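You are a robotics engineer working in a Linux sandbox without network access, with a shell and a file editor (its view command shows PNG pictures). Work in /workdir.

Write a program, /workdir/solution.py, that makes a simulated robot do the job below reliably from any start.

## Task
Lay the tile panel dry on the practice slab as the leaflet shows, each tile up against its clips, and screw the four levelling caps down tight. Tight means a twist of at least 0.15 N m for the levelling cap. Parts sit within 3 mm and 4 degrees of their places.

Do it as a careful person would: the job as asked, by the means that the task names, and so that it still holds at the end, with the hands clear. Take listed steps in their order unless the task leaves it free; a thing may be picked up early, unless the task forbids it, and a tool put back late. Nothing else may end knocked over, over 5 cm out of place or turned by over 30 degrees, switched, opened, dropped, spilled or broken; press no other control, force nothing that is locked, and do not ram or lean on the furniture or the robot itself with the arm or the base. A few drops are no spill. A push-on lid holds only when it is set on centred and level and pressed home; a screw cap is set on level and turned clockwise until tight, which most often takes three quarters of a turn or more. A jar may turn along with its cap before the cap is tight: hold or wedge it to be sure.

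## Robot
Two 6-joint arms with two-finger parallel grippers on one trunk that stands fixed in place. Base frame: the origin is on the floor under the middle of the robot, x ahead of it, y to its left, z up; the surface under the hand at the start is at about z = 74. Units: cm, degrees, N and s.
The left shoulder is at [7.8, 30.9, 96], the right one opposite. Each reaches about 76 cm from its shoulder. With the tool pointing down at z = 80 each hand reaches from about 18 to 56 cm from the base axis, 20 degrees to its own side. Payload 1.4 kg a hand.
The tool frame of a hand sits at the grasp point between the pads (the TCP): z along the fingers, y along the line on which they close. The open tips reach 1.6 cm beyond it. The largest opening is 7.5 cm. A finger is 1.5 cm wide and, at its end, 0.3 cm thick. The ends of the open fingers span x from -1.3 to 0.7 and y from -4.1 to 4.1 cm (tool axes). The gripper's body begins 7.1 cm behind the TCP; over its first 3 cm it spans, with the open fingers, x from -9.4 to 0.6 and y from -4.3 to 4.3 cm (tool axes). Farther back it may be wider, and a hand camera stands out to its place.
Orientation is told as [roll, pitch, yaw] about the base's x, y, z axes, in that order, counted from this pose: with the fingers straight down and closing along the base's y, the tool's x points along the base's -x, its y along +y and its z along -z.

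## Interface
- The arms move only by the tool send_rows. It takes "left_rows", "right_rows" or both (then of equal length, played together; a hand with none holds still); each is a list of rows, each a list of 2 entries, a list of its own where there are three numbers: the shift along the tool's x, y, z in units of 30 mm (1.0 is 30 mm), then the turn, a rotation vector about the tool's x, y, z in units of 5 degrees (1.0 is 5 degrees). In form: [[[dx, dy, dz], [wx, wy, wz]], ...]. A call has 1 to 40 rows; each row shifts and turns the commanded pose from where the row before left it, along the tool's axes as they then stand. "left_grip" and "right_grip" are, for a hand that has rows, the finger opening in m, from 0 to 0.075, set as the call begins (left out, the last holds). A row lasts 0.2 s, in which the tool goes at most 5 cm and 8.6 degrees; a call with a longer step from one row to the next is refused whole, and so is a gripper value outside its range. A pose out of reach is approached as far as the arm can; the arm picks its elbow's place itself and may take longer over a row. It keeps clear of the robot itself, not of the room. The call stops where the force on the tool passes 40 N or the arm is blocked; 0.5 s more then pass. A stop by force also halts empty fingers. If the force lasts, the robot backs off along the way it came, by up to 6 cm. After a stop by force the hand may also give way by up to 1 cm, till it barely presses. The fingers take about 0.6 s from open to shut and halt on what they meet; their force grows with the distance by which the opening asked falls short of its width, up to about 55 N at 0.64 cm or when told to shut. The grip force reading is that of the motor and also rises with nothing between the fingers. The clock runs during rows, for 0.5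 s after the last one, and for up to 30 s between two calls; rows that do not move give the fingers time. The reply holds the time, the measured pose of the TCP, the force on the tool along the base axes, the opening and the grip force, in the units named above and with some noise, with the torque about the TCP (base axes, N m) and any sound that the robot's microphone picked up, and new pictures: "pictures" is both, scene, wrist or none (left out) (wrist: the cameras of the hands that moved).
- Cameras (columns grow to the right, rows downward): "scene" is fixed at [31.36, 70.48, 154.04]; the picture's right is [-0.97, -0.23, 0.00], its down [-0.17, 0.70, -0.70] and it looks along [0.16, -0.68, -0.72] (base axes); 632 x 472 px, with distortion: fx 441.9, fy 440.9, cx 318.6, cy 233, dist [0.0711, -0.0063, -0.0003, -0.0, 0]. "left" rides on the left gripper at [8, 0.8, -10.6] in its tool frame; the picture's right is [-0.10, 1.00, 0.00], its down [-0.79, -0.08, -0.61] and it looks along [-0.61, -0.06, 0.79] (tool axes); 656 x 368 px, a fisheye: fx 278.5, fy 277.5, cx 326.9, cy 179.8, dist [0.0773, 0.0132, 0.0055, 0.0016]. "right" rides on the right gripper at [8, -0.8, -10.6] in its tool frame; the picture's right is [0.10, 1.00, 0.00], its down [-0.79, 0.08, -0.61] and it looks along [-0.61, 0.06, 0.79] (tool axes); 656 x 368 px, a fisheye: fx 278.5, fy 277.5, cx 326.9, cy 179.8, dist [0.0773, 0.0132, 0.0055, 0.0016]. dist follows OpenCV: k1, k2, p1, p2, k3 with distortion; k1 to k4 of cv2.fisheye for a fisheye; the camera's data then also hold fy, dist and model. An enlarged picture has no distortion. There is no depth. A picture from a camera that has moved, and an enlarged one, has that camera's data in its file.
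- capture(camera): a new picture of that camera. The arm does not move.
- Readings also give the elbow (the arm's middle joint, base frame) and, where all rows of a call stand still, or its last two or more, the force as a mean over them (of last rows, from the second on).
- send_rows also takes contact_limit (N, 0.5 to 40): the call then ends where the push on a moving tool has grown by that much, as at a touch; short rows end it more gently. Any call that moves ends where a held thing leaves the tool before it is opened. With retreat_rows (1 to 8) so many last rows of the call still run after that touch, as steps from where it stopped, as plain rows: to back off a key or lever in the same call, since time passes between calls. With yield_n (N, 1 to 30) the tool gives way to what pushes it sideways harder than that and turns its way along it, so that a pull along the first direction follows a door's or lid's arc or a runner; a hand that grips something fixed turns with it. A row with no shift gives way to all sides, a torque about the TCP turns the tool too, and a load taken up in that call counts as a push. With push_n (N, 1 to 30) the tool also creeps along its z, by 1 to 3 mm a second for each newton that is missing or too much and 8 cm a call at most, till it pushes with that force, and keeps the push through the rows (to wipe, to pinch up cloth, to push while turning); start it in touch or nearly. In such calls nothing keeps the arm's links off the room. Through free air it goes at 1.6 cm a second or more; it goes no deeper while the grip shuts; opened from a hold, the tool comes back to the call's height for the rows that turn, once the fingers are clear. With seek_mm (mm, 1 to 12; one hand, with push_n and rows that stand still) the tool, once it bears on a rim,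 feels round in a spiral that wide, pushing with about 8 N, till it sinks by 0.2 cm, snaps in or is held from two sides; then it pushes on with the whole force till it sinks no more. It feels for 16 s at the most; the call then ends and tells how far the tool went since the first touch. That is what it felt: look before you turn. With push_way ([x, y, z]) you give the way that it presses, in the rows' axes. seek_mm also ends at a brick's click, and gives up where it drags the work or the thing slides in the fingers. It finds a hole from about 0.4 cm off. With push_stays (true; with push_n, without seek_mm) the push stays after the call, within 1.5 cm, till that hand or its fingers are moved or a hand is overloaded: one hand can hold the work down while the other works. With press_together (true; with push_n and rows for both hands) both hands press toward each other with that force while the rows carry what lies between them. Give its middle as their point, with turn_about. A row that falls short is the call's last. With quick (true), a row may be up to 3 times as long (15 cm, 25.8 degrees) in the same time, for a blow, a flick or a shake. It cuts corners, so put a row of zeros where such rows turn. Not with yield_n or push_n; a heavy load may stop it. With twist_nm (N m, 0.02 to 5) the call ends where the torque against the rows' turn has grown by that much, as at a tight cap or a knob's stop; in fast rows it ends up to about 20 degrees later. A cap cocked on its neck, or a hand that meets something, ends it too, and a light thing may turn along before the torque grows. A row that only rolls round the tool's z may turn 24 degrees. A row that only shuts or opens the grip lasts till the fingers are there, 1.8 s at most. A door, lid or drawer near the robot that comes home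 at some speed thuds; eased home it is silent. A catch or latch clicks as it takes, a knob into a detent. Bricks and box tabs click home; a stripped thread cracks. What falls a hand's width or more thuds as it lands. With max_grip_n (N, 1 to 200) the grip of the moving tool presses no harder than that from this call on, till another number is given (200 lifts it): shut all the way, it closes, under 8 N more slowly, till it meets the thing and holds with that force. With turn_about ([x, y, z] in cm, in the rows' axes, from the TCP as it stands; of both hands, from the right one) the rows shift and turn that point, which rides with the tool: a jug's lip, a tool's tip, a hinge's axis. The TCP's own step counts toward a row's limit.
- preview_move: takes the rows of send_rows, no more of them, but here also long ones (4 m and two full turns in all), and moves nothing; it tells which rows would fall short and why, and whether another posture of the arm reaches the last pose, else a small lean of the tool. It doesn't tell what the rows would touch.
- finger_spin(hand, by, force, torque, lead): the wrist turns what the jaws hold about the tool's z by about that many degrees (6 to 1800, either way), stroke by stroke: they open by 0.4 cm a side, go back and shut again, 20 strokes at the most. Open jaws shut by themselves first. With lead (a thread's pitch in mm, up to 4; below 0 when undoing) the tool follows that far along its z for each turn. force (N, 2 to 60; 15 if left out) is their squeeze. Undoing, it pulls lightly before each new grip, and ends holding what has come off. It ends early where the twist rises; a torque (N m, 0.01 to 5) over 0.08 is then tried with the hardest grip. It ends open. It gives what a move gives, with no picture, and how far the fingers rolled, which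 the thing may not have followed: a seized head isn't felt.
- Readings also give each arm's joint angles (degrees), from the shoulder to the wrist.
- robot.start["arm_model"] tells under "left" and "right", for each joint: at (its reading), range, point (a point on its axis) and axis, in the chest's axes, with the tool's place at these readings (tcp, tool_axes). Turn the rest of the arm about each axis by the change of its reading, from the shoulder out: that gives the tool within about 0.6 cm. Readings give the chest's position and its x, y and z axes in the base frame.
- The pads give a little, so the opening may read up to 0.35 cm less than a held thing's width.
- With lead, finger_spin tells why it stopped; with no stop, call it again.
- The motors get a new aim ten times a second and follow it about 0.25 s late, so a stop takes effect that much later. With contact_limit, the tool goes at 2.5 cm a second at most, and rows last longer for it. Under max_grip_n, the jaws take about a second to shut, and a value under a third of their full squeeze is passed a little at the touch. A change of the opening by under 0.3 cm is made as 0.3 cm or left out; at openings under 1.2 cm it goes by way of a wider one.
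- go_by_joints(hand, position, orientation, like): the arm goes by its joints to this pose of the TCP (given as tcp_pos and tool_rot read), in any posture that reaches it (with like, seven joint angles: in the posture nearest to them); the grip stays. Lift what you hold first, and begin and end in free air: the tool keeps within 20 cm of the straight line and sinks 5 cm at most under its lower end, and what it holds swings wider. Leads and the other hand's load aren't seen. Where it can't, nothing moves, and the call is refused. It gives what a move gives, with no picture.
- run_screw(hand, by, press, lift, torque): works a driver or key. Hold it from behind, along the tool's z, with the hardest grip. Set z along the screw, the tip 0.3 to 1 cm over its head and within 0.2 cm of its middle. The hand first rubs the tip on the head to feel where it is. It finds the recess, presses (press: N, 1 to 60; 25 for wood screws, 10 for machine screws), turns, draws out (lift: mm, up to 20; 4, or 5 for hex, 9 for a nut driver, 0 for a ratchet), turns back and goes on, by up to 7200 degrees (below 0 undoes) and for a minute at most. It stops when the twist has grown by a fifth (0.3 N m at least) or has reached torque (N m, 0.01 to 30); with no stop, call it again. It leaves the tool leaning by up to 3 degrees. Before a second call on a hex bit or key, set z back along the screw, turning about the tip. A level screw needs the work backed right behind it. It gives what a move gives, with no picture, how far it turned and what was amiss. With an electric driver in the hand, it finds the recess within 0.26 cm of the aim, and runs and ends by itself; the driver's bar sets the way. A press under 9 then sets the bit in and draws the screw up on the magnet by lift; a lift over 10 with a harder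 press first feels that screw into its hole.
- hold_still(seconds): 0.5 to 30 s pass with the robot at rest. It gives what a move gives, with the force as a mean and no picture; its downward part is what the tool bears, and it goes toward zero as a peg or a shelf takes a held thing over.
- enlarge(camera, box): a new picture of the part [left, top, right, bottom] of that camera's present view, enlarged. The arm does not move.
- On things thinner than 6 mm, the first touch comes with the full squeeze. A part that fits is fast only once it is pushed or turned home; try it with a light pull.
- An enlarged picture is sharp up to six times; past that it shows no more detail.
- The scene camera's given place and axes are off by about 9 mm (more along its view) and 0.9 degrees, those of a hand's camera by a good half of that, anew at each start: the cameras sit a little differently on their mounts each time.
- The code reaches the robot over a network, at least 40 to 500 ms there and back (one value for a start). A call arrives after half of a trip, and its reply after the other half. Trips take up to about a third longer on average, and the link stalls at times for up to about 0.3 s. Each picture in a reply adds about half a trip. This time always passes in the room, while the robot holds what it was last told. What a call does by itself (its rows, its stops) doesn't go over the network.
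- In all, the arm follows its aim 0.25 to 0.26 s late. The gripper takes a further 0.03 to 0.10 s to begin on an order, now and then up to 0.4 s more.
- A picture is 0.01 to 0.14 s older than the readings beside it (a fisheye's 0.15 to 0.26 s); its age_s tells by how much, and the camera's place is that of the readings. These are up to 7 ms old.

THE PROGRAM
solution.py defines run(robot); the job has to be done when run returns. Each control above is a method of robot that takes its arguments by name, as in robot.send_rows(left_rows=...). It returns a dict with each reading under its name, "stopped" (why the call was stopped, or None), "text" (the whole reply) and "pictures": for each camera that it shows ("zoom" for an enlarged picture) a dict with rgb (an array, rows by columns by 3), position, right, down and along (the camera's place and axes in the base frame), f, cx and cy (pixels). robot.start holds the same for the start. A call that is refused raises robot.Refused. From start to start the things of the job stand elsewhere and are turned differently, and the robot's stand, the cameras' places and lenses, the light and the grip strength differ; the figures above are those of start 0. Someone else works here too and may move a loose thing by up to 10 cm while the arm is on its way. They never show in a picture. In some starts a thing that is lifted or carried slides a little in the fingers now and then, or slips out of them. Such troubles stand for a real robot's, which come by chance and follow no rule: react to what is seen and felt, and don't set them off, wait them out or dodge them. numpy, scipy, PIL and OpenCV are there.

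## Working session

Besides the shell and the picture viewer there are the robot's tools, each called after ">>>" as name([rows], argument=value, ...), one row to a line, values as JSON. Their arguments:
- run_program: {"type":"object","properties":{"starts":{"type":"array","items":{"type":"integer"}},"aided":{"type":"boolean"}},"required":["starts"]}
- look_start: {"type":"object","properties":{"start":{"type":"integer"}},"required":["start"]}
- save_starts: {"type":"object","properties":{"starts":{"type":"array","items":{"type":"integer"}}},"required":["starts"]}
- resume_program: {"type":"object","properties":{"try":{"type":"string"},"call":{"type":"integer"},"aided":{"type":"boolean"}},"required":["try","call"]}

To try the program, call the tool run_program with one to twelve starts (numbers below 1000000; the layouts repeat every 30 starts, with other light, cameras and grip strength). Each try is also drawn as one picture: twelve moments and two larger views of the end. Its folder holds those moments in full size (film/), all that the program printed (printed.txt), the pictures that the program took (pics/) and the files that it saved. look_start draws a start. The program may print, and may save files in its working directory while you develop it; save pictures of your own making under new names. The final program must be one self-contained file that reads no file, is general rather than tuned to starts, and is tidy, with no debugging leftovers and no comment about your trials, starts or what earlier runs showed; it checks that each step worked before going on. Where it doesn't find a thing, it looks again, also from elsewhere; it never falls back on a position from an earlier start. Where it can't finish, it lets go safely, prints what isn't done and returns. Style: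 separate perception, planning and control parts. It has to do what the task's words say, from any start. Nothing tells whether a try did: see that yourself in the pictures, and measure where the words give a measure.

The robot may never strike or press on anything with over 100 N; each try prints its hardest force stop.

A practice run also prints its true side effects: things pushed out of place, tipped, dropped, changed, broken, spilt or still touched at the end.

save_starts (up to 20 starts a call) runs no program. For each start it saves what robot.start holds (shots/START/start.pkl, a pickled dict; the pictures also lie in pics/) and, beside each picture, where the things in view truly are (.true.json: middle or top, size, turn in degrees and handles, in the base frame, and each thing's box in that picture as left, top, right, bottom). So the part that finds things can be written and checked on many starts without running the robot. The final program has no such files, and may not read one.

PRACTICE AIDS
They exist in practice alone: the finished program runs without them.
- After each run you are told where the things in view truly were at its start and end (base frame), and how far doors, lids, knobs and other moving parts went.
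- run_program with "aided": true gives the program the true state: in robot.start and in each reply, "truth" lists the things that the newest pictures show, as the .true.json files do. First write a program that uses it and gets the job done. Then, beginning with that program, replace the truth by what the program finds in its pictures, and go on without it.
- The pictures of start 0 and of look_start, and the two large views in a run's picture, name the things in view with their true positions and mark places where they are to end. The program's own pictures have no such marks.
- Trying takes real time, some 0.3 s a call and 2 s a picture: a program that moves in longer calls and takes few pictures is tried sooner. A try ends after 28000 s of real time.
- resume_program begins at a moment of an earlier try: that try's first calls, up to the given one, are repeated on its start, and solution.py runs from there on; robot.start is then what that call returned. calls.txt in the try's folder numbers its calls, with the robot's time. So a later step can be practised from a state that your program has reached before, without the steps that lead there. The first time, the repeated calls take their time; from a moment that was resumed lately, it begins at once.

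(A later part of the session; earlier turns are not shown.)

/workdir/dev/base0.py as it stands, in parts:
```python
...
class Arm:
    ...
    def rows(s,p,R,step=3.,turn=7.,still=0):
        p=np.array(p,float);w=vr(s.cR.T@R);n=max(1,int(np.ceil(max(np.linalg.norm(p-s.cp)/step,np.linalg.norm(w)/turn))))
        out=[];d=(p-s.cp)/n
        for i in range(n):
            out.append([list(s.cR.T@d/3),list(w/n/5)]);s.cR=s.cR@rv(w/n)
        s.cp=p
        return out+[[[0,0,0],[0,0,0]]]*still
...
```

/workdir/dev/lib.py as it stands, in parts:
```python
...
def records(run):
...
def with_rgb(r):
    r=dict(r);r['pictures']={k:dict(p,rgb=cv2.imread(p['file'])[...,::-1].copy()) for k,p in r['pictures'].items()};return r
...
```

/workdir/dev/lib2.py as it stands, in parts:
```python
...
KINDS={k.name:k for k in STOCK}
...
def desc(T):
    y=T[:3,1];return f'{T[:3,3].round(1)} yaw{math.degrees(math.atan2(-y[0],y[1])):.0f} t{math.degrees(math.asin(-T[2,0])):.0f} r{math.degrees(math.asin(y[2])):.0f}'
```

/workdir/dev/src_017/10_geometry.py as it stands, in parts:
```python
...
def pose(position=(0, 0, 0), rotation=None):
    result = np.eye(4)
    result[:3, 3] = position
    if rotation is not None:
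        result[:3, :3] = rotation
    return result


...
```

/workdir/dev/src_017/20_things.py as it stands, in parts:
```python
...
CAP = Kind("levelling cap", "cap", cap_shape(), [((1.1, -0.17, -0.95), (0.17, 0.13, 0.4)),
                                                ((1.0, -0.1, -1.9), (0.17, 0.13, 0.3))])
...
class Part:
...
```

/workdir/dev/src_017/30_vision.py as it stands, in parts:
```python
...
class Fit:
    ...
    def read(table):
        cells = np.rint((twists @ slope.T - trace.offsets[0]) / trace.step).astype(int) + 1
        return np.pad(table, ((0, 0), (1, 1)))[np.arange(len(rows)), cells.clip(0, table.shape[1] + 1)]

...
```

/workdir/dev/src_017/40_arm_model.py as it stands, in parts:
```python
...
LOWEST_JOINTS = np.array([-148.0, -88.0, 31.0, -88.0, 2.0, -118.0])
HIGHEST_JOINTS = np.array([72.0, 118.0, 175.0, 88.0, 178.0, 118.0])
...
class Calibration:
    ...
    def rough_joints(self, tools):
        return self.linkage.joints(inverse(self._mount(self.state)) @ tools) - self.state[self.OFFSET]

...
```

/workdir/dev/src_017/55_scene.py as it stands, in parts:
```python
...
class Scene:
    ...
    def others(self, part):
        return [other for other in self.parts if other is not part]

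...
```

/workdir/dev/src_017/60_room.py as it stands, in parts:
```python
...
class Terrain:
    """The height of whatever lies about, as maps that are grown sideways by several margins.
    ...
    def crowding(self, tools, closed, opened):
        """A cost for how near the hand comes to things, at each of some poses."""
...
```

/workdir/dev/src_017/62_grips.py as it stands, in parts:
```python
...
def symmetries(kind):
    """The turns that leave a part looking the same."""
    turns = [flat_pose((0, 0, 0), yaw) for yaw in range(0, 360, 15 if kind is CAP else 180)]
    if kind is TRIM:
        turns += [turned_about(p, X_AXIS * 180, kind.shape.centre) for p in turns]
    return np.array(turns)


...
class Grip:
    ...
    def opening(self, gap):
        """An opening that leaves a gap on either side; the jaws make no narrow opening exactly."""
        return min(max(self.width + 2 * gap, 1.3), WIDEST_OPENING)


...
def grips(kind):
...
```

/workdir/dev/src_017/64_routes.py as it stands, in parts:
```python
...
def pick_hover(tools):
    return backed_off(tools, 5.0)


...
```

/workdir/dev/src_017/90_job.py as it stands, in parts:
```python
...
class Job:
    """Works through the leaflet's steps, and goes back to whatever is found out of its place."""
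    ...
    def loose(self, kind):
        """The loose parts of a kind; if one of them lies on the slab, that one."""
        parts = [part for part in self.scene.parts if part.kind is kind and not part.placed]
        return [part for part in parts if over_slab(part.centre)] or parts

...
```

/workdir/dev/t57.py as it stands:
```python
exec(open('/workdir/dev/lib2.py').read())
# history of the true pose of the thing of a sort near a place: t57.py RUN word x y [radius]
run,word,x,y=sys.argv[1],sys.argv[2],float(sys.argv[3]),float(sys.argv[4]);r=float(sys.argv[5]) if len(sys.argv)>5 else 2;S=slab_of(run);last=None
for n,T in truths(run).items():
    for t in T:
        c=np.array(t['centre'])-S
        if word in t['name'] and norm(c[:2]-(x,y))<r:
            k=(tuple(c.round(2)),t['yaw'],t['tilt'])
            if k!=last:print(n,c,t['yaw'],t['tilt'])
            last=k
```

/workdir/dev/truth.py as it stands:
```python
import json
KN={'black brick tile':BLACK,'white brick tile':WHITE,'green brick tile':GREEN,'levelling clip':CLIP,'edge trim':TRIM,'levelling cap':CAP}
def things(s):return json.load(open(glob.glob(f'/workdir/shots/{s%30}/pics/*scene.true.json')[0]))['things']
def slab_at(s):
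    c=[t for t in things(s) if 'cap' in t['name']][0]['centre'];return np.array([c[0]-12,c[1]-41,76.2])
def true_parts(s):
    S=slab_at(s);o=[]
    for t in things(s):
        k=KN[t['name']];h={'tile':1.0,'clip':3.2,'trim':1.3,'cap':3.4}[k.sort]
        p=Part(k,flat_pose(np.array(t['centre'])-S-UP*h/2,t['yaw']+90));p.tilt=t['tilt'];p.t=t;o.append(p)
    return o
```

```bash
cd /workdir/runs; grep -nE "STOPPED|looking|NOT|no pick|no part|^#[0-9]+ the " 017_start36/log.txt | cut -c1-170 | tail -32;  echo; grep -nE "STOPPED|looking|NOT|no pick|no part|^#[0-9]+ the " 017_start48/log.txt | cut -c1-170 | tail -52
```

```text
437:#741 no pick for the black tile in the middle row at y = 0 [0.39 0.   0.57] 0.09097258314416051
442:#753 NOT SEATED the black tile in the middle row at y = 0 False
444:#753 no pick for the black tile in the middle row at y = 0 [ 0.35 -0.02  0.58] 0.0738609870968037
448:#759 no pick for the cap at x = -3, y = -5 [18.91 21.13 -0.28] 90.51280244859738
450:#759 looking for levelling cap [18.91 21.13 -0.28]
453:#763 no pick for the cap at x = -3, y = -5 [18.88 21.13 -0.27] 90.45684806827072
455:#763 looking for levelling cap [18.88 21.13 -0.27]
459:#770 no pick for the cap at x = -3, y = -5 [18.91 21.27 -0.27] 90.4947303657099
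461:#770 looking for levelling cap [18.91 21.27 -0.27]
465:#776 no pick for the cap at x = -3, y = -5 [18.99 21.25 -0.36] 90.23285494312209
471:#788 NOT SEATED the black tile in the middle row at y = 0 False
483:#805 looking for levelling cap [18.99 21.25 -0.36]
487:#811 no pick for the black tile in the middle row at y = 0 [ 0.36 -0.34  0.56] 0.08411491231981864
492:#824 NOT SEATED the black tile in the middle row at y = 0 False
494:#824 no pick for the black tile in the middle row at y = 0 [ 0.09 -0.37  0.52] 0.2133192490865682
499:#836 NOT SEATED the black tile in the middle row at y = 0 False
512:#853 no pick for the black tile in the middle row at y = 0 [ 0.11 -0.39  0.53] 0.26683079906968565
517:#865 NOT SEATED the black tile in the middle row at y = 0 False
519:#865 no pick for the black tile in the middle row at y = 0 [ 0.11 -0.35  0.53] 0.28198454577327653
524:#877 NOT SEATED the black tile in the middle row at y = 0 False
526:#877 no pick for the black tile in the middle row at y = 0 [ 0.09 -0.36  0.52] 0.2829809177635762
531:#890 NOT SEATED the black tile in the middle row at y = 0 False
533:#890 no pick for the black tile in the middle row at y = 0 [ 0.12 -0.36  0.53] 0.2644918749324257
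538:#902 NOT SEATED the black tile in the middle row at y = 0 False
551:#921 no pick for the black tile in the middle row at y = 0 [ 0.1  -0.36  0.53] 0.05572431890777605
556:#933 NOT SEATED the black tile in the middle row at y = 0 False
558:#933 no pick for the black tile in the middle row at y = 0 [ 0.1  -0.38  0.52] 0.1348598718644957
563:#946 NOT SEATED the black tile in the middle row at y = 0 False
565:#946 no pick for the black tile in the middle row at y = 0 [ 0.4  -0.45  0.42] 4.3194435975480845
570:#958 NOT SEATED the black tile in the middle row at y = 0 False
572:#958 no pick for the black tile in the middle row at y = 0 [ 0.11 -0.41  0.53] 0.2809220086251151
577:#970 NOT SEATED the black tile in the middle row at y = 0 False

3:#46 the edge trim at y = 16: right [  6.5 -32.    1.1] yaw-90 t0 r0 cost 2.1 lean 0
14:#67 the edge trim at y = 16: left [-8.6 -7.6  2.2] yaw-90 t10 r0 cost 0.1 lean 0
33:#99 the edge trim at y = -16: right [ 11.7 -32.2   1. ] yaw90 t10 r-12 cost 1.7 lean 0
63:#142 the clip at x = 3, y = 5: right [ -1.  -23.3   2. ] yaw-0 t38 r-0 cost 0.6 lean 0
79:#171 the clip at x = -3, y = 5: right [ -0.7 -34.9   2.1] yaw0 t20 r0 cost 0.0 lean 0
94:#193 the clip at x = 3, y = -5: right [ -0.7 -29.1   2. ] yaw0 t20 r0 cost 0.1 lean 0
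109:#216 the clip at x = -3, y = -5: right [  0.2 -45.7   1.5] yaw33 t31 r22 cost 0.2 lean 25
125:#241 the black tile in the middle row at y = 0: right [-12.5 -31.9   0.7] yaw-2 t30 r-0 cost 1.0 lean 0
129:#248 STOPPED in serve: stopped in row 8 (right hand): the held thing left the tool; the commanded pose is now the measured one
131:#251 looking for black tile [ -1.19 -18.79   4.55]
135:#258 the black tile in the middle row at y = 0: right [ -4.8 -26.7   1.3] yaw21 t25 r2 cost 0.5 lean 6
158:#293 the white tile in the middle row at y = -10: right [-11.  -40.    0.8] yaw-2 t20 r-0 cost 0.0 lean 0
175:#319 the white tile in the middle row at y = 10: left [-9.2 32.   0.8] yaw-1 t10 r-0 cost 0.0 lean 0
193:#347 the white tile in the far row at y = 0: left [ 1.5 23.9  0.7] yaw-3 t38 r0 cost 1.7 lean 0
213:#382 the green tile in the far row at y = -10: right [-15.4 -24.    0.8] yaw-1 t38 r0 cost 1.4 lean 0
234:#418 the green tile in the far row at y = 10: left [-9.6 24.   0.8] yaw1 t38 r-0 cost 1.4 lean 0
254:#452 the green tile in the near row at y = 10: left [ 3.8 31.8  0.7] yaw-1 t9 r-0 cost 0.7 lean 1
258:#459 STOPPED in serve: stopped in row 9 (left hand): the held thing left the tool; the commanded pose is now the measured one
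260:#462 looking for green tile [-0.43 19.2   3.43]
265:#471 the green tile in the near row at y = 10: left [ 1.5 24.6  0.7] yaw-27 t9 r-0 cost 0.5 lean 1
288:#515 the green tile in the near row at y = -10: left [-9.2 40.   0.9] yaw-1 t20 r0 cost 0.6 lean 0
310:#555 the white tile in the near row at y = 0: left [ 3.4 39.8  0.8] yaw1 t20 r-0 cost 0.5 lean 0
330:#589 the cap at x = 3, y = 5: left [13.1 28.7  2.2] yaw-1 t30 r0 cost 0.5 lean 0
343:#610 the cap at x = 3, y = -5: left [13.1 34.7  2.1] yaw-1 t38 r0 cost 0.5 lean 0
357:#632 the cap at x = -3, y = 5: left [13.2 40.6  2.1] yaw-3 t38 r0 cost 0.5 lean 0
370:#653 the cap at x = -3, y = -5: left [15.5 21.4  2.1] yaw2 t38 r-0 cost 1.1 lean 0
411:#738 STOPPED in confirm: out of reach
492:#947 NOT SEATED the black tile in the middle row at y = 0 False
508:#973 no pick for the black tile in the middle row at y = 0 [ 0.05 -0.31  1.15] 5.443889875462725
513:#985 NOT SEATED the black tile in the middle row at y = 0 False
515:#985 no pick for the black tile in the middle row at y = 0 [ 0.03 -0.31  0.57] 0.09740044654904724
520:#998 NOT SEATED the black tile in the middle row at y = 0 False
535:#1020 no pick for the black tile in the middle row at y = 0 [-0.02 -0.34  0.63] 0.31055427698649496
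540:#1032 NOT SEATED the black tile in the middle row at y = 0 False
542:#1032 no pick for the black tile in the middle row at y = 0 [ 0.01 -0.38  0.59] 0.11052333881296285
547:#1044 NOT SEATED the black tile in the middle row at y = 0 False
549:#1044 no pick for the black tile in the middle row at y = 0 [ 0.03 -0.42  0.57] 0.11303409184543553
554:#1057 NOT SEATED the black tile in the middle row at y = 0 False
556:#1057 no pick for the black tile in the middle row at y = 0 [ 0.03 -0.41  0.57] 0.14626341355612185
561:#1069 NOT SEATED the black tile in the middle row at y = 0 False
576:#1091 no pick for the black tile in the middle row at y = 0 [ 0.04 -0.37  0.56] 0.14409880739208758
581:#1103 NOT SEATED the black tile in the middle row at y = 0 False
583:#1103 no pick for the black tile in the middle row at y = 0 [ 0.02 -0.41  0.58] 0.10085730434463838
588:#1116 NOT SEATED the black tile in the middle row at y = 0 False
590:#1116 no pick for the black tile in the middle row at y = 0 [-0.01 -0.37  0.64] 0.1408910672829803
595:#1128 NOT SEATED the black tile in the middle row at y = 0 False
597:#1128 no pick for the black tile in the middle row at y = 0 [ 0.03 -0.33  0.57] 0.17237983245179125
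602:#1140 NOT SEATED the black tile in the middle row at y = 0 False
616:#1159 no pick for the black tile in the middle row at y = 0 [ 0.03 -0.47  0.57] 0.10707137683473347
621:#1171 NOT SEATED the black tile in the middle row at y = 0 False
623:#1171 no pick for the black tile in the middle row at y = 0 [ 0.02 -0.38  0.58] 0.13248689615836678
```

```bash
cd /workdir/dev; ls -la exp | tail -5; cat exp/e10.py | cut -c1-200; head -5 ../runs/015_start24/calls.txt; head -c 600 ../runs/015_start24/log.txt; echo; grep -h "put True" ../runs/017_*/log.txt | grep -E "\[ *-?[0-9.]+ +-?1[56]\.[0-9] " | cut -c1-120 | head -30
```

```text
-rw-r--r-- 1 agent agent 2372 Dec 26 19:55 e5.py
-rw-r--r-- 1 agent agent 2788 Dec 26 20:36 e6.py
-rw-r--r-- 1 agent agent 1023 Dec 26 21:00 e7.py
-rw-r--r-- 1 agent agent 5773 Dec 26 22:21 e8.py
-rw-r--r-- 1 agent agent 2301 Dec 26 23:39 e9.py
import pickle,traceback
def last_ck(run):
    ck=None
    with open(f'/workdir/runs/{run}/rec.pkl','rb') as f:
        while True:
            try:e=pickle.load(f)
            except EOFError:return ck
            if e[0]=='note' and e[1].get('tag')=='ck':ck=e[1]
_take0=Arm._take
def _take1(self,reply):
    t=[l for l in reply.get('text','').split('\n') if any(w in l.lower() for w in('sound','heard','crack','click'))]
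    if t:print('SOUND',t)
    self.truth=reply.get('truth') or getattr(self,'truth',None);return _take0(self,reply)
Arm._take=_take1
def truth(arm,foot=(47.7,9.2)):
    T=arm.truth['things'] if isinstance(arm.truth,dict) else arm.truth or []
    return ' '.join(f"{t['name'][:1] if 'tile' in t['name'] else t['name'][-4:]}{t['centre']}{t['yaw']:.0f}/{t['tilt']}" for t in T if math.dist(t['centre'][:2],foot)<(6.5 if 'tile' in t['name'] else 
def run(robot):
    import os
    for variant in range(5):
        try:os.mkdir(f'/tmp/variant{variant}');break
        except FileExistsError:pass
    print('variant',variant)
    ck=last_ck('012_start24');job=REC.restore(ck);hands=job.hands
    place=job.steps[-2][0];foot=place.pose[:3,3]
    for a in hands.arms:a.cancel_drift(0)
    part=min(job.loose(CAP),key=lambda p:norm(p.centre[:2]-(12,41)))
    for _ in range(2):
        put=job.carry(best_route(hands.arms,[part],job.scene.parts,place))
        if put and put.is_final:break
    hands.inspect(place,part,True);print(truth(hands.busy[0]))
    stroke=plan_stroke(hands.arms,Terrain([p for p in job.scene.parts if norm(p.centre[:2]-foot[:2])>1]),foot)
    arm=stroke.arm;point=apply(inverse(stroke.tools[0]),foot+UP*2.4);height=1.2
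    hands.travel(arm,backed_off(shifted(stroke.tools[0],UP*height),3),stroke.opening);hands.look(arm);arm.glide([shifted(stroke.tools[0],UP*height)],.7)
    send=arm.send;take_aim=arm.take_aim
    def state(tag,goal):print(f'#{REC.n} {tag} Mz {arm.moment[2]:.2f} F{arm.force} w{arm.opening}',twist_between(goal,arm.tool))
    def pic():arm.send([arm.command],pictures='wrist');print('      ',truth(arm))
    for k in range(12):
        heights=np.maximum(np.linspace(height,height-.15,len(stroke.tools)),0.2);height-=.15
        tools=shifted(stroke.tools,np.outer(heights,UP))
        arm.send=lambda c,o=None,s=None,**kw:send(c,o,s,twist_nm=(0.08,0.2)[variant%2],**kw);arm.take_aim=lambda:None
        try:arm.glide(tools[1:],1.9,0.,(-UP*1.0,point),(40,55)[variant%2]);stop=None
        except Stopped as s:stop=s
        del arm.send,arm.take_aim
        i=int(np.argmin([norm(twist_between(t,arm.tool)[3:]) for t in tools]))
        state(f'k{k} h{height:.2f} i{i} {stop}',tools[i])
        if stop:
            arm.take_aim();state('aimed',tools[i])
        if k>=6 or k==2 or stop:pic()
        arm.grip(stroke.opening)
        if i:arm.glide(shifted(stroke.tools[i-1::-1],UP*heights[-1]),1.9)
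        if k%2 or stop:arm.cancel_drift(0)
        if stop and height<0.4:break
    hands.look(arm);print(truth(arm))
    start=shifted(stroke.tools[2],UP*.2);arm.glide([start],1.0)
    arm.glide([turned_about(start,-UP*5,foot)],.3);arm.send([arm.command]);state('dry',turned_about(start,-UP*5,foot))
    arm.grip(0,200);state('shut',turned_about(start,-UP*5,foot))
    try:
      for a in (6,7,8,9,10,11,12,13,14,16,18,20,23,26,30,35,40):
        goal=turned_about(start,-UP*a,foot);arm.glide([goal],.2,None,(-UP*1.0,point));arm.send([arm.command]);state(f'step {a}',goal)
        if a in(8,11,14,20,30,40):pic()
    except Stopped as s:print(s)
    arm.relax();arm.grip(3.8);arm.glide([backed_off(arm.tool,5)],1.0);arm.grip(7.5);part.pose=place.pose;hands.inspect(place,part,True);print(truth(arm))
1 3.4 s send_rows
2 7.1 s send_rows
3 8.2 s send_rows
4 11.2 s send_rows
5 12.2 s send_rows

  #77 put True [-0.2 16.3  2.6] yaw-0 t20 r-2 0.0 [1. 1. 0.]
  #87 put True [-0.2 16.3  2.6] yaw-0 t20 r-2 0.0 [1. 1. 0.]
  #98 put True [-0.2 16.3  2.6] yaw-0 t20 r-2 0.0 [1. 1. 0.]
  #131 put True [-0.1 16.3  2.6] yaw-0 t20 r-2 0.0 [1. 1. 0.]
  #141 put True [-0.1 16.3  2.6] yaw-0 t20 r-2 0.0 [1. 1. 0.]
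  #151 put True [-0.1 16.3  2.6] yaw-0 t20 r-2 0.0 [1. 1. 0.]
  #181 put True [-0.1 16.3  2.5] yaw-0 t20 r-2 0.0 [1. 1. 0.]
  #192 put True [-0.1 16.3  2.6] yaw-0 t20 r-2 0.0 [1. 1. 0.]
  #203 put True [-0.1 16.3  2.6] yaw-0 t20 r-2 0.0 [1. 1. 0.]
  #233 put True [-0.2 16.1  2. ] yaw-0 t20 r-3 0.0 [1. 1. 0.]
  #264 put True [ -0.1 -16.1   2.1] yaw-0 t10 r3 0.0 [ 1. -1.  0.]
  #56 put True [-0.5 15.9  2.1] yaw0 t46 r3 0.1 [ 1. -1.  0.]
  #225 put True [ -0.1 -16.1   2. ] yaw0 t10 r3 0.0 [-1. -1.  0.]
  #54 put True [-0.6 15.8  1.8] yaw-0 t46 r3 0.1 [ 1. -1.  0.]
  #94 put True [ -0.4 -15.9   2. ] yaw0 t38 r-3 0.0 [1. 1. 0.]
  #75 put True [-0.6 16.1  2. ] yaw-0 t20 r-2 0.0 [1. 1. 0.]
  #106 put True [ -0.3 -15.9   1.7] yaw-0 t20 r-3 0.0 [1. 1. 0.]
  #73 put True [-0.1 16.1  1.9] yaw-0 t20 r-3 0.0 [1. 1. 0.]
  #104 put True [ -0.  -16.1   2.1] yaw-0 t10 r3 0.0 [ 1. -1.  0.]
  #54 put True [ 0.1 15.9  1.7] yaw-0 t30 r3 0.0 [ 1. -1.  0.]
  #65 put True [ 0.  15.9  1.6] yaw-0 t30 r4 0.0 [ 1. -1.  0.]
  #79 put True [ 0.8 15.9  1.6] yaw0 t29 r3 0.0 [ 1. -1.  0.]
  #108 put True [  0.  -15.9   1.7] yaw0 t19 r-2 0.0 [1. 1. 0.]
  #55 put True [-0.6 15.9  1.7] yaw0 t46 r3 0.0 [ 1. -1.  0.]
  #89 put True [ -0.2 -16.1   2.1] yaw0 t10 r2 0.0 [ 1. -1.  0.]
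  #76 put True [-0.1 16.1  2. ] yaw0 t10 r-3 0.0 [1. 1. 0.]
  #108 put True [ -0.1 -15.9   1.5] yaw0 t10 r-2 2.6 [-1.  1.  0.]
  #121 put True [ -0.1 -15.9   1.5] yaw0 t10 r-3 2.8 [-1.  1.  0.]
  #55 put True [-2.4 15.9  2. ] yaw0 t30 r3 0.0 [ 1. -1.  0.]
  #102 put True [  0.1 -16.1   1.7] yaw0 t0 r3 0.0 [ 1. -1.  0.]head: cannot open '../runs/015_start24/log.txt' for reading: No such file or directory
```

```bash
cd /workdir/dev; cat tp.py; cat > t58.py <<'E'
exec(open('/workdir/dev/lib2.py').read())
class R_:
    n=0
    def note(s,**k):pass
REC=R_()
def ck_job(run,n):
    R=records(run);cks=[e[1] for e in R if e[0]=='note' and e[1].get('tag')=='ck'];ck=[c for c in cks if c['n']<=n][-1]
    class Rb:start=with_rgb(R[0][2])
    job=Job(Rb);h=job.hands
    for a,d in zip(h.arms,ck['arms']):
        for k in ('aim','joints','slack','goal','opening','bend'):setattr(a,k,d[k])
        a.calibration.state,a.calibration.spread,a.calibration.base=d['cal'];a.eye.grey=d['grey'];a.eye.knows_slab=True;a.lag.weights,a.lag.spread=d['lag']
    h.busy=[a for a in h.arms if a.hand in ck['busy']];job.scene.parts=P=[Part(KINDS[p[0]],*p[1:]) for p in ck['parts']]
    for p,(i,t,tight) in zip(job.places,ck['places']):p.part=None if i is None else P[i];p.tries=t;p.tight=tight
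    return job
if __name__=='__main__' and len(sys.argv)>1 and sys.argv[1]=='36':
    job=ck_job('017_start36',770);part=job.loose(CAP)[0];print(part.pose,part.centre)
    T=Terrain(job.scene.others(part),part);arm=job.hands.arms[0];rows=[]
    for g in grips(CAP):
        tools=part.pose@symmetries(CAP)@g.tool
        for t in tools:
            j=arm.calibration.rough_joints(t[None])[0];jh=arm.calibration.rough_joints(pick_hover(t)[None])[0]
            sp=min(np.minimum(j-LOWEST_JOINTS,HIGHEST_JOINTS-j).min(),np.minimum(jh-LOWEST_JOINTS,HIGHEST_JOINTS-jh).min())
            if t[2,2]<-.1:rows.append((T.crowding(t[None],g.width,g.opening(.65))[0],sp,t[2,2],desc(t),j,g.width))
    for r in sorted(rows,key=lambda r:r[0]-min(r[1],6)*2)[:12]:print('%.1f spare %.1f zz %.2f'%r[:3],*r[3:])
E
python3 t58.py 36
```

```text
exec(open('/workdir/dev/lib.py').read());exec(open('/workdir/dev/truth.py').read())
class A:
    def __init__(s,h,S):
        s.hand=h;s.calibration=Calibration(Linkage(1 if h=='left' else -1,(0,0,96)),np.eye(4));s.calibration.base=pose(-S)
def desc(T):
    z=T[:3,2];y=T[:3,1];return f'yaw{math.degrees(math.atan2(-y[0],y[1])):.0f} t{math.degrees(math.asin(-T[2,0])):.0f} r{math.degrees(math.asin(y[2])):.0f}'
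def sim(s,v=True):
    S=slab_at(s);arms=[A(h,S) for h in('left','right')];P=true_parts(s)
    while sum(p.kind is CAP for p in P)<4:P.append(Part(CAP,flat_pose((12,41-6*sum(p.kind is CAP for p in P),-1))))
    sc=Scene();sc.parts=P;out=[];t0=time.time();worst=0;rel=0;wp=0
    for step in leaflet_steps():
        while step:
            R=[best_route(arms,[p for p in P if p.kind is pl.kind and not p.placed],sc,pl) for pl in step];r=max(R,key=lambda r:r.cost if r else 0)
            pk=r.pick()
            if pk is None:out.append('FAIL '+r.place.name);step.remove(r.place);continue
            pu=r.put(pk.arm,pk.grip);worst=max(worst,r.cost)
            if v:print(f'{r.place.name:46s} {r.cost:.1f} {pk.arm.hand} {r.part.centre} {desc(pk.tool)} {pk.cost:.1f} -> {"" if pu.is_final else pu.way.rest[:3,3]} {desc(pu.poses[-1]@pk.grip.tool)} {pu.cost:.1f}')
            r.part.pose=pu.way.rest
            if pu.is_final:
                pl=r.place
                if pl.outward is not None:
                    p=plan_push(arms,Terrain(P),pl.pose[:3,3]+pl.outward*3.25-Y_AXIS*np.sign(pl.pose[1,3]),-pl.outward,6.8,(.3,.95))
                    if v:print('    push',p and (p.arm.hand,desc(p.tool),round(p.cost,1)))
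                    wp=max(wp,p.cost if p else 99)
                r.part.pose=r.place.pose;r.part.placed=True;step.remove(r.place)
            else:rel+=1
            if rel>25:return
    print(s,S[:2],'worst %.1f push %.1f relays %d %.0fs'%(worst,wp,rel,time.time()-t0),out)
if __name__=='__main__':
    for s in sys.argv[1:]:sim(int(s),len(sys.argv)==2)Traceback (most recent call last):
  File "/workdir/dev/t58.py", line 17, in <module>
    job=ck_job('017_start36',770);part=job.loose(CAP)[0];print(part.pose,part.centre)
                                       ~~~~~~~~~~~~~~^^^
IndexError: list index out of range
```

```bash
cd /workdir/dev; sed -i "s/ck_job('017_start36',770);part=job.loose(CAP)\[0\]/ck_job('017_start36',765);part=Part(CAP,[n for d in looks('017_start36') if 772<d['n']<778 for k,n,pl in d['parts'] if 'cap' in k and not pl][-1])/" t58.py; python3 t58.py 36; sed -n 1,75p ../runs/017_start30/log.txt | cut -c1-150
```

```text
[[ 0.17  0.01  0.99 17.2 ]
 [ 0.99 -0.   -0.17 21.4 ]
 [ 0.    1.   -0.01 -0.28]
 [ 0.    0.    0.    1.  ]] [18.88 21.12 -0.29]
41.0 spare 39.0 zz -0.34 [16.8 21.5 -0. ] yaw-9 t65 r-15 [  0.14  72.21  70.05 -28.24  76.57  10.29] 3.76
41.0 spare 41.0 zz -0.35 [16.8 21.5  0. ] yaw-10 t70 r0 [  2.89  70.86  72.04 -28.68  84.25  -2.88] 3.76
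46.6 spare 42.0 zz -0.34 [16.7 21.4 -0. ] yaw-10 t65 r15 [  5.68  70.98  73.05 -30.66  91.91 -15.96] 3.76
0.7 spare -19.2 zz -0.69 [16.9 21.3  0.3] yaw-10 t43 r15 [  7.42  89.48  13.72  33.46  99.53 -12.87] 3.76
0.8 spare -24.2 zz -0.71 [16.9 21.4  0.3] yaw-10 t45 r0 [ 3.56 88.76  9.7  35.63 86.34 -4.94] 3.76
16.6 spare -16.9 zz -0.62 [16.9 21.2  0.2] yaw-10 t37 r30 [ 11.04  87.56  22.81  24.92 112.29 -21.75] 3.76
65.9 spare 36.1 zz -0.30 [16.8 21.6 -0. ] yaw-9 t54 r-30 [ -2.39  74.98  67.12 -29.42  69.32  23.97] 3.76
1.2 spare -31.7 zz -0.69 [17.  21.6  0.3] yaw-9 t43 r-15 [-0.24 89.28  4.09 35.76 73.13  2.85] 3.76
88.5 spare 23.0 zz -0.18 [16.8 21.7 -0.1] yaw-9 t28 r-60 [ -6.14  84.61  57.96 -36.64  57.88  54.38] 3.76
88.5 spare 30.6 zz -0.25 [16.8 21.7 -0.1] yaw-9 t41 r-45 [ -4.53  79.12  63.18 -32.28  62.94  38.57] 3.76
88.5 spare 42.0 zz -0.30 [16.7 21.3 -0. ] yaw-10 t54 r30 [  8.3   72.61  72.97 -34.08  99.12 -29.35] 3.76
88.5 spare 40.6 zz -0.25 [16.7 21.3 -0.1] yaw-10 t41 r45 [ 10.55  75.72  71.63 -38.78 105.42 -43.39] 3.76
-- #43 t 94 real 177 cpu 22
   #46 hover credit 0.96 [  6.66 -42.94  -0.32] True
#46 the edge trim at y = 16: right [  6.3 -42.7   1. ] yaw-82 t20 r12 cost 3.7 lean 0
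   at 0 [-0.12 -0.1   0.06 -0.1   0.03 -0.38]
   width 0.89 1.0
   #51 grip True  [-0.05  0.04 -0.01 -0.41 -0.65  0.66] False
   #54 grip True  [ 0.01  0.01  0.01 -0.05  0.18 -0.19] True
  #54 put False [-8.5 -1.7  2.1] yaw90 t20 r-1 2.0 [0. 0. 0.]
   hover [-0.15 -0.13 -0.25 -0.41 -0.1   0.14]
   level 0.9 rise 0.04 [-0.12 -0.09 -0.01 -0.34  0.07  0.04]
   level -0.2 rise 0.01 [ 0.01  0.04 -0.   -0.11 -0.   -0.01]
-- #60 t 127 real 230 cpu 25
   #65 hover credit 0.87 [-8.41 -1.63  0.67] True
#65 the edge trim at y = 16: left [-8.4 -1.4  2.2] yaw-90 t20 r-0 cost 0.1 lean 0
   at 1 [ 0.08  0.02  0.15  0.05 -0.18  0.02]
   width 0.86 1.0
   #71 grip True  [ 0.    0.02 -0.   -0.15  0.09 -0.16] True
   #74 grip True SLID [ 0.25 -0.17  0.5   0.83 -0.21 -0.13] True
   #77 grip True  [ 0.03 -0.02  0.04  0.28 -0.03 -0.09] True
  #77 put True [-0.2 16.3  2.6] yaw-0 t20 r-2 0.0 [1. 1. 0.]
   hover [-0.11 -0.06 -0.09 -0.38 -0.03 -0.07]
   level 0.9 rise 0.17 [-0.03  0.    0.16 -0.01  0.11 -0.03]
   level -0.2 rise 0.20 [ 0.09 -0.07  0.18  0.06 -0.15 -0.08]
   slide [ 0.8  0.  -1.2] miss [ 0.19  0.36 -0.26] [ 0.58 -0.27  0.21]
   slide [ 0.8  0.  -1.2] miss [ 0.54  0.33 -0.24] [ 0.49 -0.51  0.17]
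   slide [ 0.8  0.8 -1.2] miss [ 0.84  0.67 -0.14] [ 1.25 -1.31  0.56]
   #87 grip True  [ 0.    0.    0.   -0.   -0.01 -0.05] True
  #87 put True [-0.2 16.3  2.6] yaw-0 t20 r-2 0.0 [1. 1. 0.]
   hover [ 0.01 -0.04 -0.06  0.24 -0.09  0.18]
   level 0.9 rise 0.33 [ 0.08 -0.02  0.27 -0.12 -0.4   0.15]
   level -0.2 rise 0.11 [ 0.17 -0.01  0.05 -0.15 -0.42  0.11]
   slide [ 0.8  0.  -1.2] miss [ 0.29  0.16 -0.27] [-0.07 -0.37  0.15]
   slide [ 0.8  0.  -1.2] miss [ 0.5   0.29 -0.19] [ 0.43 -0.91  0.29]
   slide [ 0.8  0.8 -1.2] miss [ 0.64  0.63 -0.17] [ 1.2  -1.14  0.68]
   slide [ 0.8  0.8 -1.2] miss [ 0.71  1.14 -0.17] [ 1.17 -1.25  1.06]
   #98 grip True  [ 0.   -0.   -0.    0.    0.02  0.  ] True
  #98 put True [-0.2 16.3  2.6] yaw-0 t20 r-2 0.0 [1. 1. 0.]
   hover [-0.08 -0.   -0.06 -0.08  0.15  0.11]
   level 0.9 rise 0.28 [ 0.06  0.    0.25 -0.12 -0.17  0.11]
   level -0.2 rise 0.04 [ 0.02  0.05  0.01 -0.03 -0.19  0.14]
   slide [ 0.8  0.  -1.2] miss [ 0.15  0.29 -0.25] [ 0.32 -0.47  0.28]
   slide [ 0.8  0.  -1.2] miss [ 0.43  0.26 -0.26] [ 0.44 -0.41  0.24]
   slide [ 0.8  0.8 -1.2] miss [ 0.7   0.53 -0.15] [ 1.   -1.09  0.66]
   slide [ 0.8  0.8 -1.2] miss [ 0.71  1.09 -0.14] [ 1.   -1.41  1.27]
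   #109 grip True  [ 0.   -0.    0.    0.01  0.01 -0.02] True
  #109 put False [-3.  10.6  2.9] yaw-0 t20 r1 2.0 [0. 0. 0.]
   hover [-0.16 -0.09 -0.1   0.02  0.33 -0.13]
   level 0.9 rise 0.36 [ 0.03 -0.17  0.34 -0.17 -0.1   0.06]
   level -0.2 rise 0.20 [ 0.11 -0.12  0.15 -0.23 -0.31  0.13]
-- #115 t 217 real 382 cpu 28
   #119 hover credit 0.86 [-2.72 10.59  0.64] True
#119 the edge trim at y = 16: left [-3.  10.6  2.2] yaw0 t20 r-0 cost 0.1 lean 0
   at 1 [ 0.05  0.12  0.11 -0.13  0.08  0.1 ]
   width 0.86 1.0
   #125 grip True  [ 0.   -0.    0.01  0.02 -0.05 -0.05] True
   #128 grip True SLID [ 0.25 -0.17  0.51  0.67 -0.05 -0.39] True
   #131 grip True  [ 0.02 -0.01  0.04  0.26 -0.08 -0.09] True
  #131 put True [-0.1 16.3  2.6] yaw-0 t20 r-2 0.0 [1. 1. 0.]
   hover [-0.03 -0.15 -0.17 -0.26 -0.26  0.04]
   level 0.9 rise 0.36 [ 0.03 -0.12  0.3  -0.23 -0.44 -0.28]
   level -0.2 rise 0.15 [-0.01 -0.13  0.12 -0.18 -0.24 -0.31]
   slide [ 0.8  0.  -1.2] miss [ 0.23  0.39 -0.28] [ 0.31 -0.28  0.25]
   slide [ 0.8  0.  -1.2] miss [ 0.55  0.39 -0.27] [ 0.44 -0.49  0.21]
   slide [ 0.8  0.8 -1.2] miss [ 0.83  0.75 -0.13] [ 1.29 -1.31  0.47]
   #141 grip True  [0.   0.   0.   0.03 0.02 0.02] True
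  #141 put True [-0.1 16.3  2.6] yaw-0 t20 r-2 0.0 [1. 1. 0.]
   hover [-0.07 -0.01 -0.03  0.2  -0.26  0.07]
   level 0.9 rise 0.40 [ 0.09 -0.04  0.32 -0.16 -0.54 -0.06]
   level -0.2 rise -0.11 [-0.12  0.04 -0.11 -0.06  0.03 -0.05]
   slide [ 0.8  0.  -1.2] miss [ 0.17  0.13 -0.27] [-0.03 -0.22 -0.05]
   slide [ 0.8  0.  -1.2] miss [ 0.49  0.31 -0.26] [ 0.44 -0.51  0.19]
   slide [ 0.8  0.8 -1.2] miss [ 0.83  0.71 -0.11] [ 1.42 -1.43  0.33]
   #151 grip True  [-0.    0.   -0.   -0.05  0.01  0.01] True
  #151 put True [-0.1 16.3  2.6] yaw-0 t20 r-2 0.0 [1. 1. 0.]
   hover [-0.34 -0.02 -0.18 -0.05  0.41 -0.1 ]
```

```bash
cd /workdir/dev; python3 vw.py 017_start30 z 71 74 77 128 229 233; grep -h SLID ../runs/017_*/log.txt ../runs/016_*/log.txt -c; grep SLID ../runs/017_*/log.txt | cut -c1-140;  python3 t57.py 017_start30 trim 0 16 3 | head -12
```

```text
3
3
1
0
4
3
0
2
2
2
1
0
1
3
0
0
0
0
0
3
3
1
0
0
../runs/017_start30/log.txt:   #74 grip True SLID [ 0.25 -0.17  0.5   0.83 -0.21 -0.13] True
../runs/017_start30/log.txt:   #128 grip True SLID [ 0.25 -0.17  0.51  0.67 -0.05 -0.39] True
../runs/017_start30/log.txt:   #181 grip True SLID [ 0.25 -0.16  0.47  0.58 -0.01 -0.47] True
../runs/017_start32/log.txt:   #111 grip True SLID [-0.08  0.07  0.14 -0.99 -1.03  0.93] True
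../runs/017_start32/log.txt:   #601 grip True SLID [ 0.35  0.    0.36 -0.04  1.63  0.08] True
../runs/017_start32/log.txt:   #686 grip True SLID [ 0.01  0.01 -0.01 -0.04 -0.01 -0.07] True
../runs/017_start34/log.txt:   #266 grip True SLID [ 0.55 -0.04 -0.31  0.76 -2.36  0.82] True
../runs/017_start37/log.txt:   #256 grip True SLID [ 0.14 -0.02 -0.17 -0.09  0.23  0.  ] True
../runs/017_start37/log.txt:   #406 grip True SLID [ 0.14  0.    0.01  0.24  0.17 -0.03] True
../runs/017_start37/log.txt:   #554 grip True SLID [-0.33 -0.02  0.11  0.01  1.42  0.51] True
../runs/017_start37/log.txt:   #611 grip True SLID [ 0.12  0.   -0.06 -0.07  0.7  -0.03] False
../runs/017_start39/log.txt:   #54 grip True SLID [ 0.18 -0.02 -0.33 -0.05  0.81 -0.46] True
../runs/017_start39/log.txt:   #76 grip True SLID [ 0.65  0.02 -0.34 -0.48 -0.54  0.35] True
../runs/017_start39/log.txt:   #420 grip True SLID [-0.1  -0.01  0.15  0.11 -0.12  0.15] False
../runs/017_start48/log.txt:   #276 grip True SLID [-0.06 -0.02  0.15 -0.15 -0.38  0.17] True
../runs/017_start48/log.txt:   #387 grip True SLID [ 0.05  0.01 -0.01 -0.01  0.22 -0.1 ] True
../runs/017_start49/log.txt:   #441 grip True SLID [-0.11  0.01  0.06  0.01  0.71  0.09] True
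../runs/017_start49/log.txt:   #506 grip True SLID [ 0.24  0.01  0.06  0.61 -3.03  0.23] True
../runs/017_start50/log.txt:   #338 grip True SLID [ 0.03  0.02  0.1  -0.04 -0.07 -0.44] True
../runs/017_start50/log.txt:   #419 grip True SLID [-0.17 -0.04  0.26  0.15 -0.56  0.23] True
../runs/017_start55/log.txt:   #444 grip True SLID [ 0.    0.01 -0.   -0.05 -0.03  0.08] True
72 [-0.4 16.1  2.6] 90.0 15
75 [-0.3 16.1  3.1] 90.0 15
76 [-0.4 16.1  3.1] 90.0 14
78 [-0.3 16.2  2.3] 90.0 14
79 [-0.2 16.1  1.4] 90.0 14
80 [ 0.2 16.5  0.9] 90.0 13
81 [ 0.5 16.5  0.8] 90.0 13
82 [ 0.8 17.   0.9] 90.0 12
84 [ 0.8 17.   2.7] 90.0 11
85 [-0.3 16.2  3.1] 90.0 14
86 [-0.3 16.1  3.1] 90.0 14
88 [-0.2 16.2  2.4] 90.0 14
```

View /workdir/dev/view/a.png

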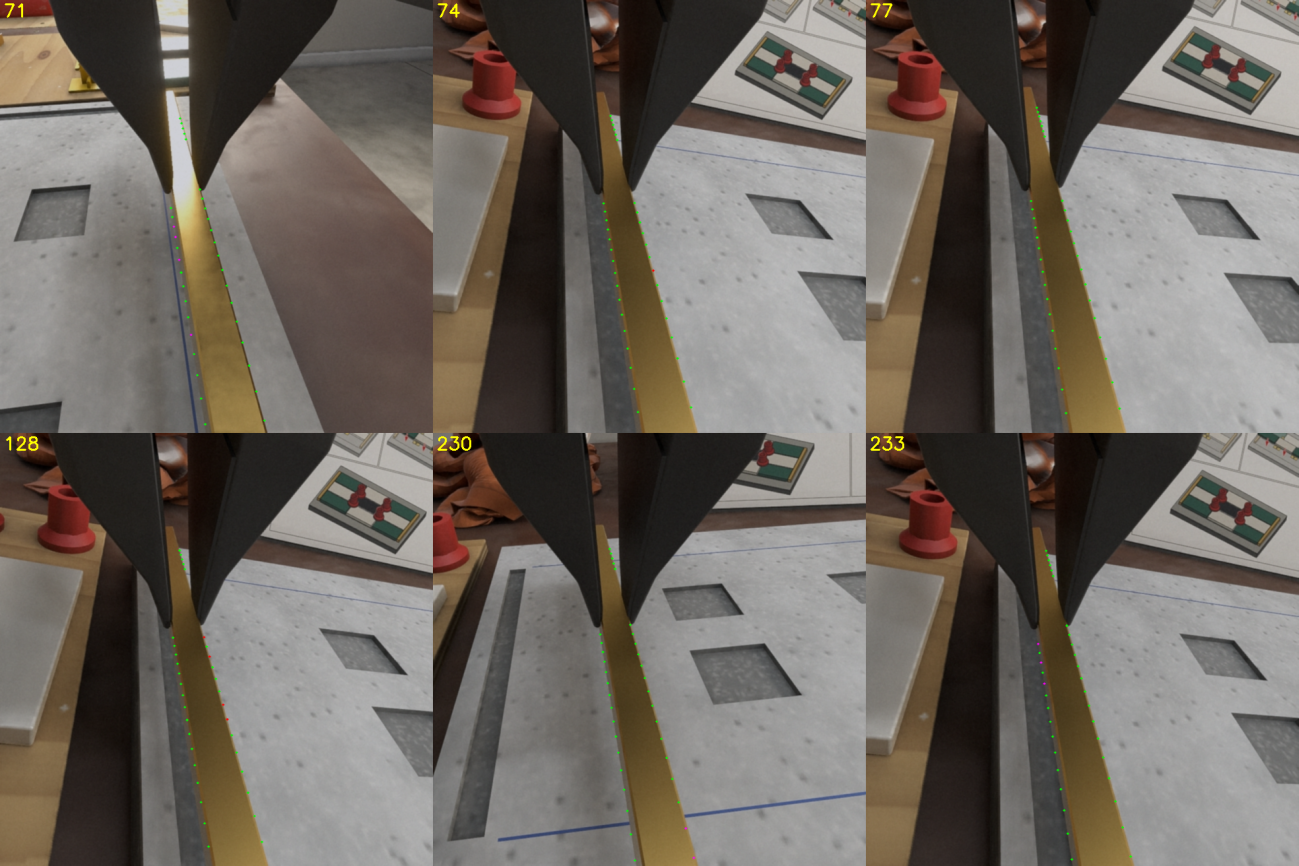

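```bash
cd /workdir/runs; python3 - <<'E'
import glob,re,collections
C=collections.Counter()
for f in sorted(glob.glob('017_*/log.txt')):
    L=open(f).read().split('\n');cur=None
    idx=[i for i,l in enumerate(L) if re.match(r'  #\d+ put',l)]
    for i in idx:
        name=next(l for l in L[i::-1] if re.match(r'#\d+ the ',l));sort=next(s for s in('trim','clip','tile','cap') if s in name.split(':')[0])
        j=i+1
        while re.match(r'   (hover|level|slide|seen|#\d+ grip)',L[j]):j+=1
        body=L[i+1:j];again=bool(re.match(r'  #\d+ put',L[j]))
        if 'False' in L[i]:C[sort,'aside']+=1;continue
        if not again:C[sort,'ok' if not L[j].startswith('#') else 'stop']+=1;continue
        why='seen' if any('seen' in b for b in body) else 'overrun' if any('slide' in b for b in body) else 'high'
        C[sort,why]+=1;print(f[4:11],L[i][:12],sort,why,[b for b in body if 'grip' not in b][-1][:110])
    for l in L:
        if 'NOT SEATED' in l and 'black' not in l and 'start37' not in f:print(f[4:11],l)
print(sorted(C.items()))
E
```

```text
start30   #77 put Tr trim overrun    slide [ 0.8  0.8 -1.2] miss [ 0.84  0.67 -0.14] [ 1.25 -1.31  0.56]
start30   #87 put Tr trim overrun    slide [ 0.8  0.8 -1.2] miss [ 0.71  1.14 -0.17] [ 1.17 -1.25  1.06]
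start30   #98 put Tr trim overrun    slide [ 0.8  0.8 -1.2] miss [ 0.71  1.09 -0.14] [ 1.   -1.41  1.27]
start30   #131 put T trim overrun    slide [ 0.8  0.8 -1.2] miss [ 0.83  0.75 -0.13] [ 1.29 -1.31  0.47]
start30   #141 put T trim overrun    slide [ 0.8  0.8 -1.2] miss [ 0.83  0.71 -0.11] [ 1.42 -1.43  0.33]
start30   #151 put T trim overrun    slide [ 0.8  0.8 -1.2] miss [ 0.59  1.13 -0.18] [ 1.12 -0.98  0.79]
start30   #181 put T trim overrun    slide [ 0.8  0.8 -1.2] miss [ 0.71  1.19 -0.13] [ 1.02 -1.2   0.81]
start30   #192 put T trim overrun    slide [ 0.8  0.8 -1.2] miss [ 0.62  1.21 -0.19] [ 1.26 -0.97  0.86]
start30   #203 put T trim overrun    slide [ 0.8  0.8 -1.2] miss [ 0.8   0.77 -0.16] [ 1.44 -1.39  0.57]
start30 #1315 NOT SEATED the white tile in the far row at y = 0 False
start32   #585 put T tile high    level -0.2 rise 0.61 [ 0.21 -0.25  0.53 -0.61 -0.61 -0.16]
start34   #269 put T tile high    level 1.1 rise 0.73 [ 0.34  0.25  0.63  0.67 -0.88 -0.03]
start34 #163 NOT SEATED the clip at x = 3, y = -5 False
start36   #438 put T tile high    level 1.0 rise 0.79 [ 0.32 -0.43  0.69 -0.7  -0.98 -0.17]
start39   #54 put Tr trim overrun    slide [ 0.8 -0.8 -1.2] miss [ 0.9  -0.2   0.17] [ 0.78 -0.97 -0.57]
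start39   #65 put Tr trim overrun    slide [ 0.8 -0.8 -1.2] miss [ 0.9  -0.25  0.22] [ 0.83 -1.2  -0.85]
start39   #618 put T cap high    level -0.2 rise 0.61 [ 0.24 -0.2   0.58 -0.58 -0.71 -0.08]
start39   #625 put T cap high    level -0.2 rise 0.78 [ 0.5  -0.42  0.72 -1.1  -1.39 -0.18]
start40   #210 put T tile high    level 1.1 rise 1.28 [ 0.39 -0.34  1.15 -0.91 -1.18 -0.02]
start40   #395 put T tile seen    seen [-0.07  0.56  0.04 -0.04  0.23 -0.5 ]
start40   #456 put T tile seen    seen [ 0.25  0.59  0.    0.22 -0.02  0.69]
start40   #467 put T tile seen    seen [ 0.18  0.45 -0.02  0.11 -0.05  0.26]
start40   #478 put T tile seen    seen [ 0.15  0.44  0.01  0.24 -0.14  0.6 ]
start48   #108 put T trim seen    seen [-0.47  0.59  0.34  0.73  0.14  0.26]
start48   #266 put T tile high    level 1.1 rise 0.70 [ 0.32  0.16  0.61  0.8  -0.61 -0.06]
start49   #273 put T tile seen    seen [ 0.12  0.5   0.73 -0.96  0.19 -0.03]
start50   #215 put T tile high    level -0.2 rise 1.39 [ 0.29  0.15  1.28  1.14 -0.27 -0.16]
start55   #303 put T tile high    level 1.0 rise 0.81 [ 0.5  -0.07  0.74 -0.4  -0.99  0.03]
start59 #849 NOT SEATED the edge trim at y = -16 False
start59 #858 NOT SEATED the white tile in the middle row at y = -10 False
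start59 #871 NOT SEATED the green tile in the far row at y = -10 False
start59 #883 NOT SEATED the green tile in the near row at y = -10 False
start59 #977 NOT SEATED the edge trim at y = -16 False
start59 #986 NOT SEATED the edge trim at y = -16 False
start59 #995 NOT SEATED the edge trim at y = -16 False
start59 #1005 NOT SEATED the edge trim at y = -16 False
start59 #1014 NOT SEATED the edge trim at y = -16 False
start59 #1023 NOT SEATED the edge trim at y = -16 False
start59 #1033 NOT SEATED the edge trim at y = -16 False
start59 #1042 NOT SEATED the edge trim at y = -16 False
start59 #1051 NOT SEATED the edge trim at y = -16 False
start59 #1060 NOT SEATED the edge trim at y = -16 False
start59 #1070 NOT SEATED the edge trim at y = -16 False
start59 #1079 NOT SEATED the edge trim at y = -16 False
start59 #1088 NOT SEATED the edge trim at y = -16 False
start59 #1098 NOT SEATED the edge trim at y = -16 False
[(('cap', 'aside'), 5), (('cap', 'high'), 2), (('cap', 'ok'), 47), (('clip', 'ok'), 49), (('tile', 'aside'), 5), (('tile', 'high'), 7), (('tile', 'ok'), 111), (('tile', 'seen'), 5), (('tile', 'stop'), 1), (('trim', 'aside'), 12), (('trim', 'ok'), 24), (('trim', 'overrun'), 11), (('trim', 'seen'), 1)]
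```

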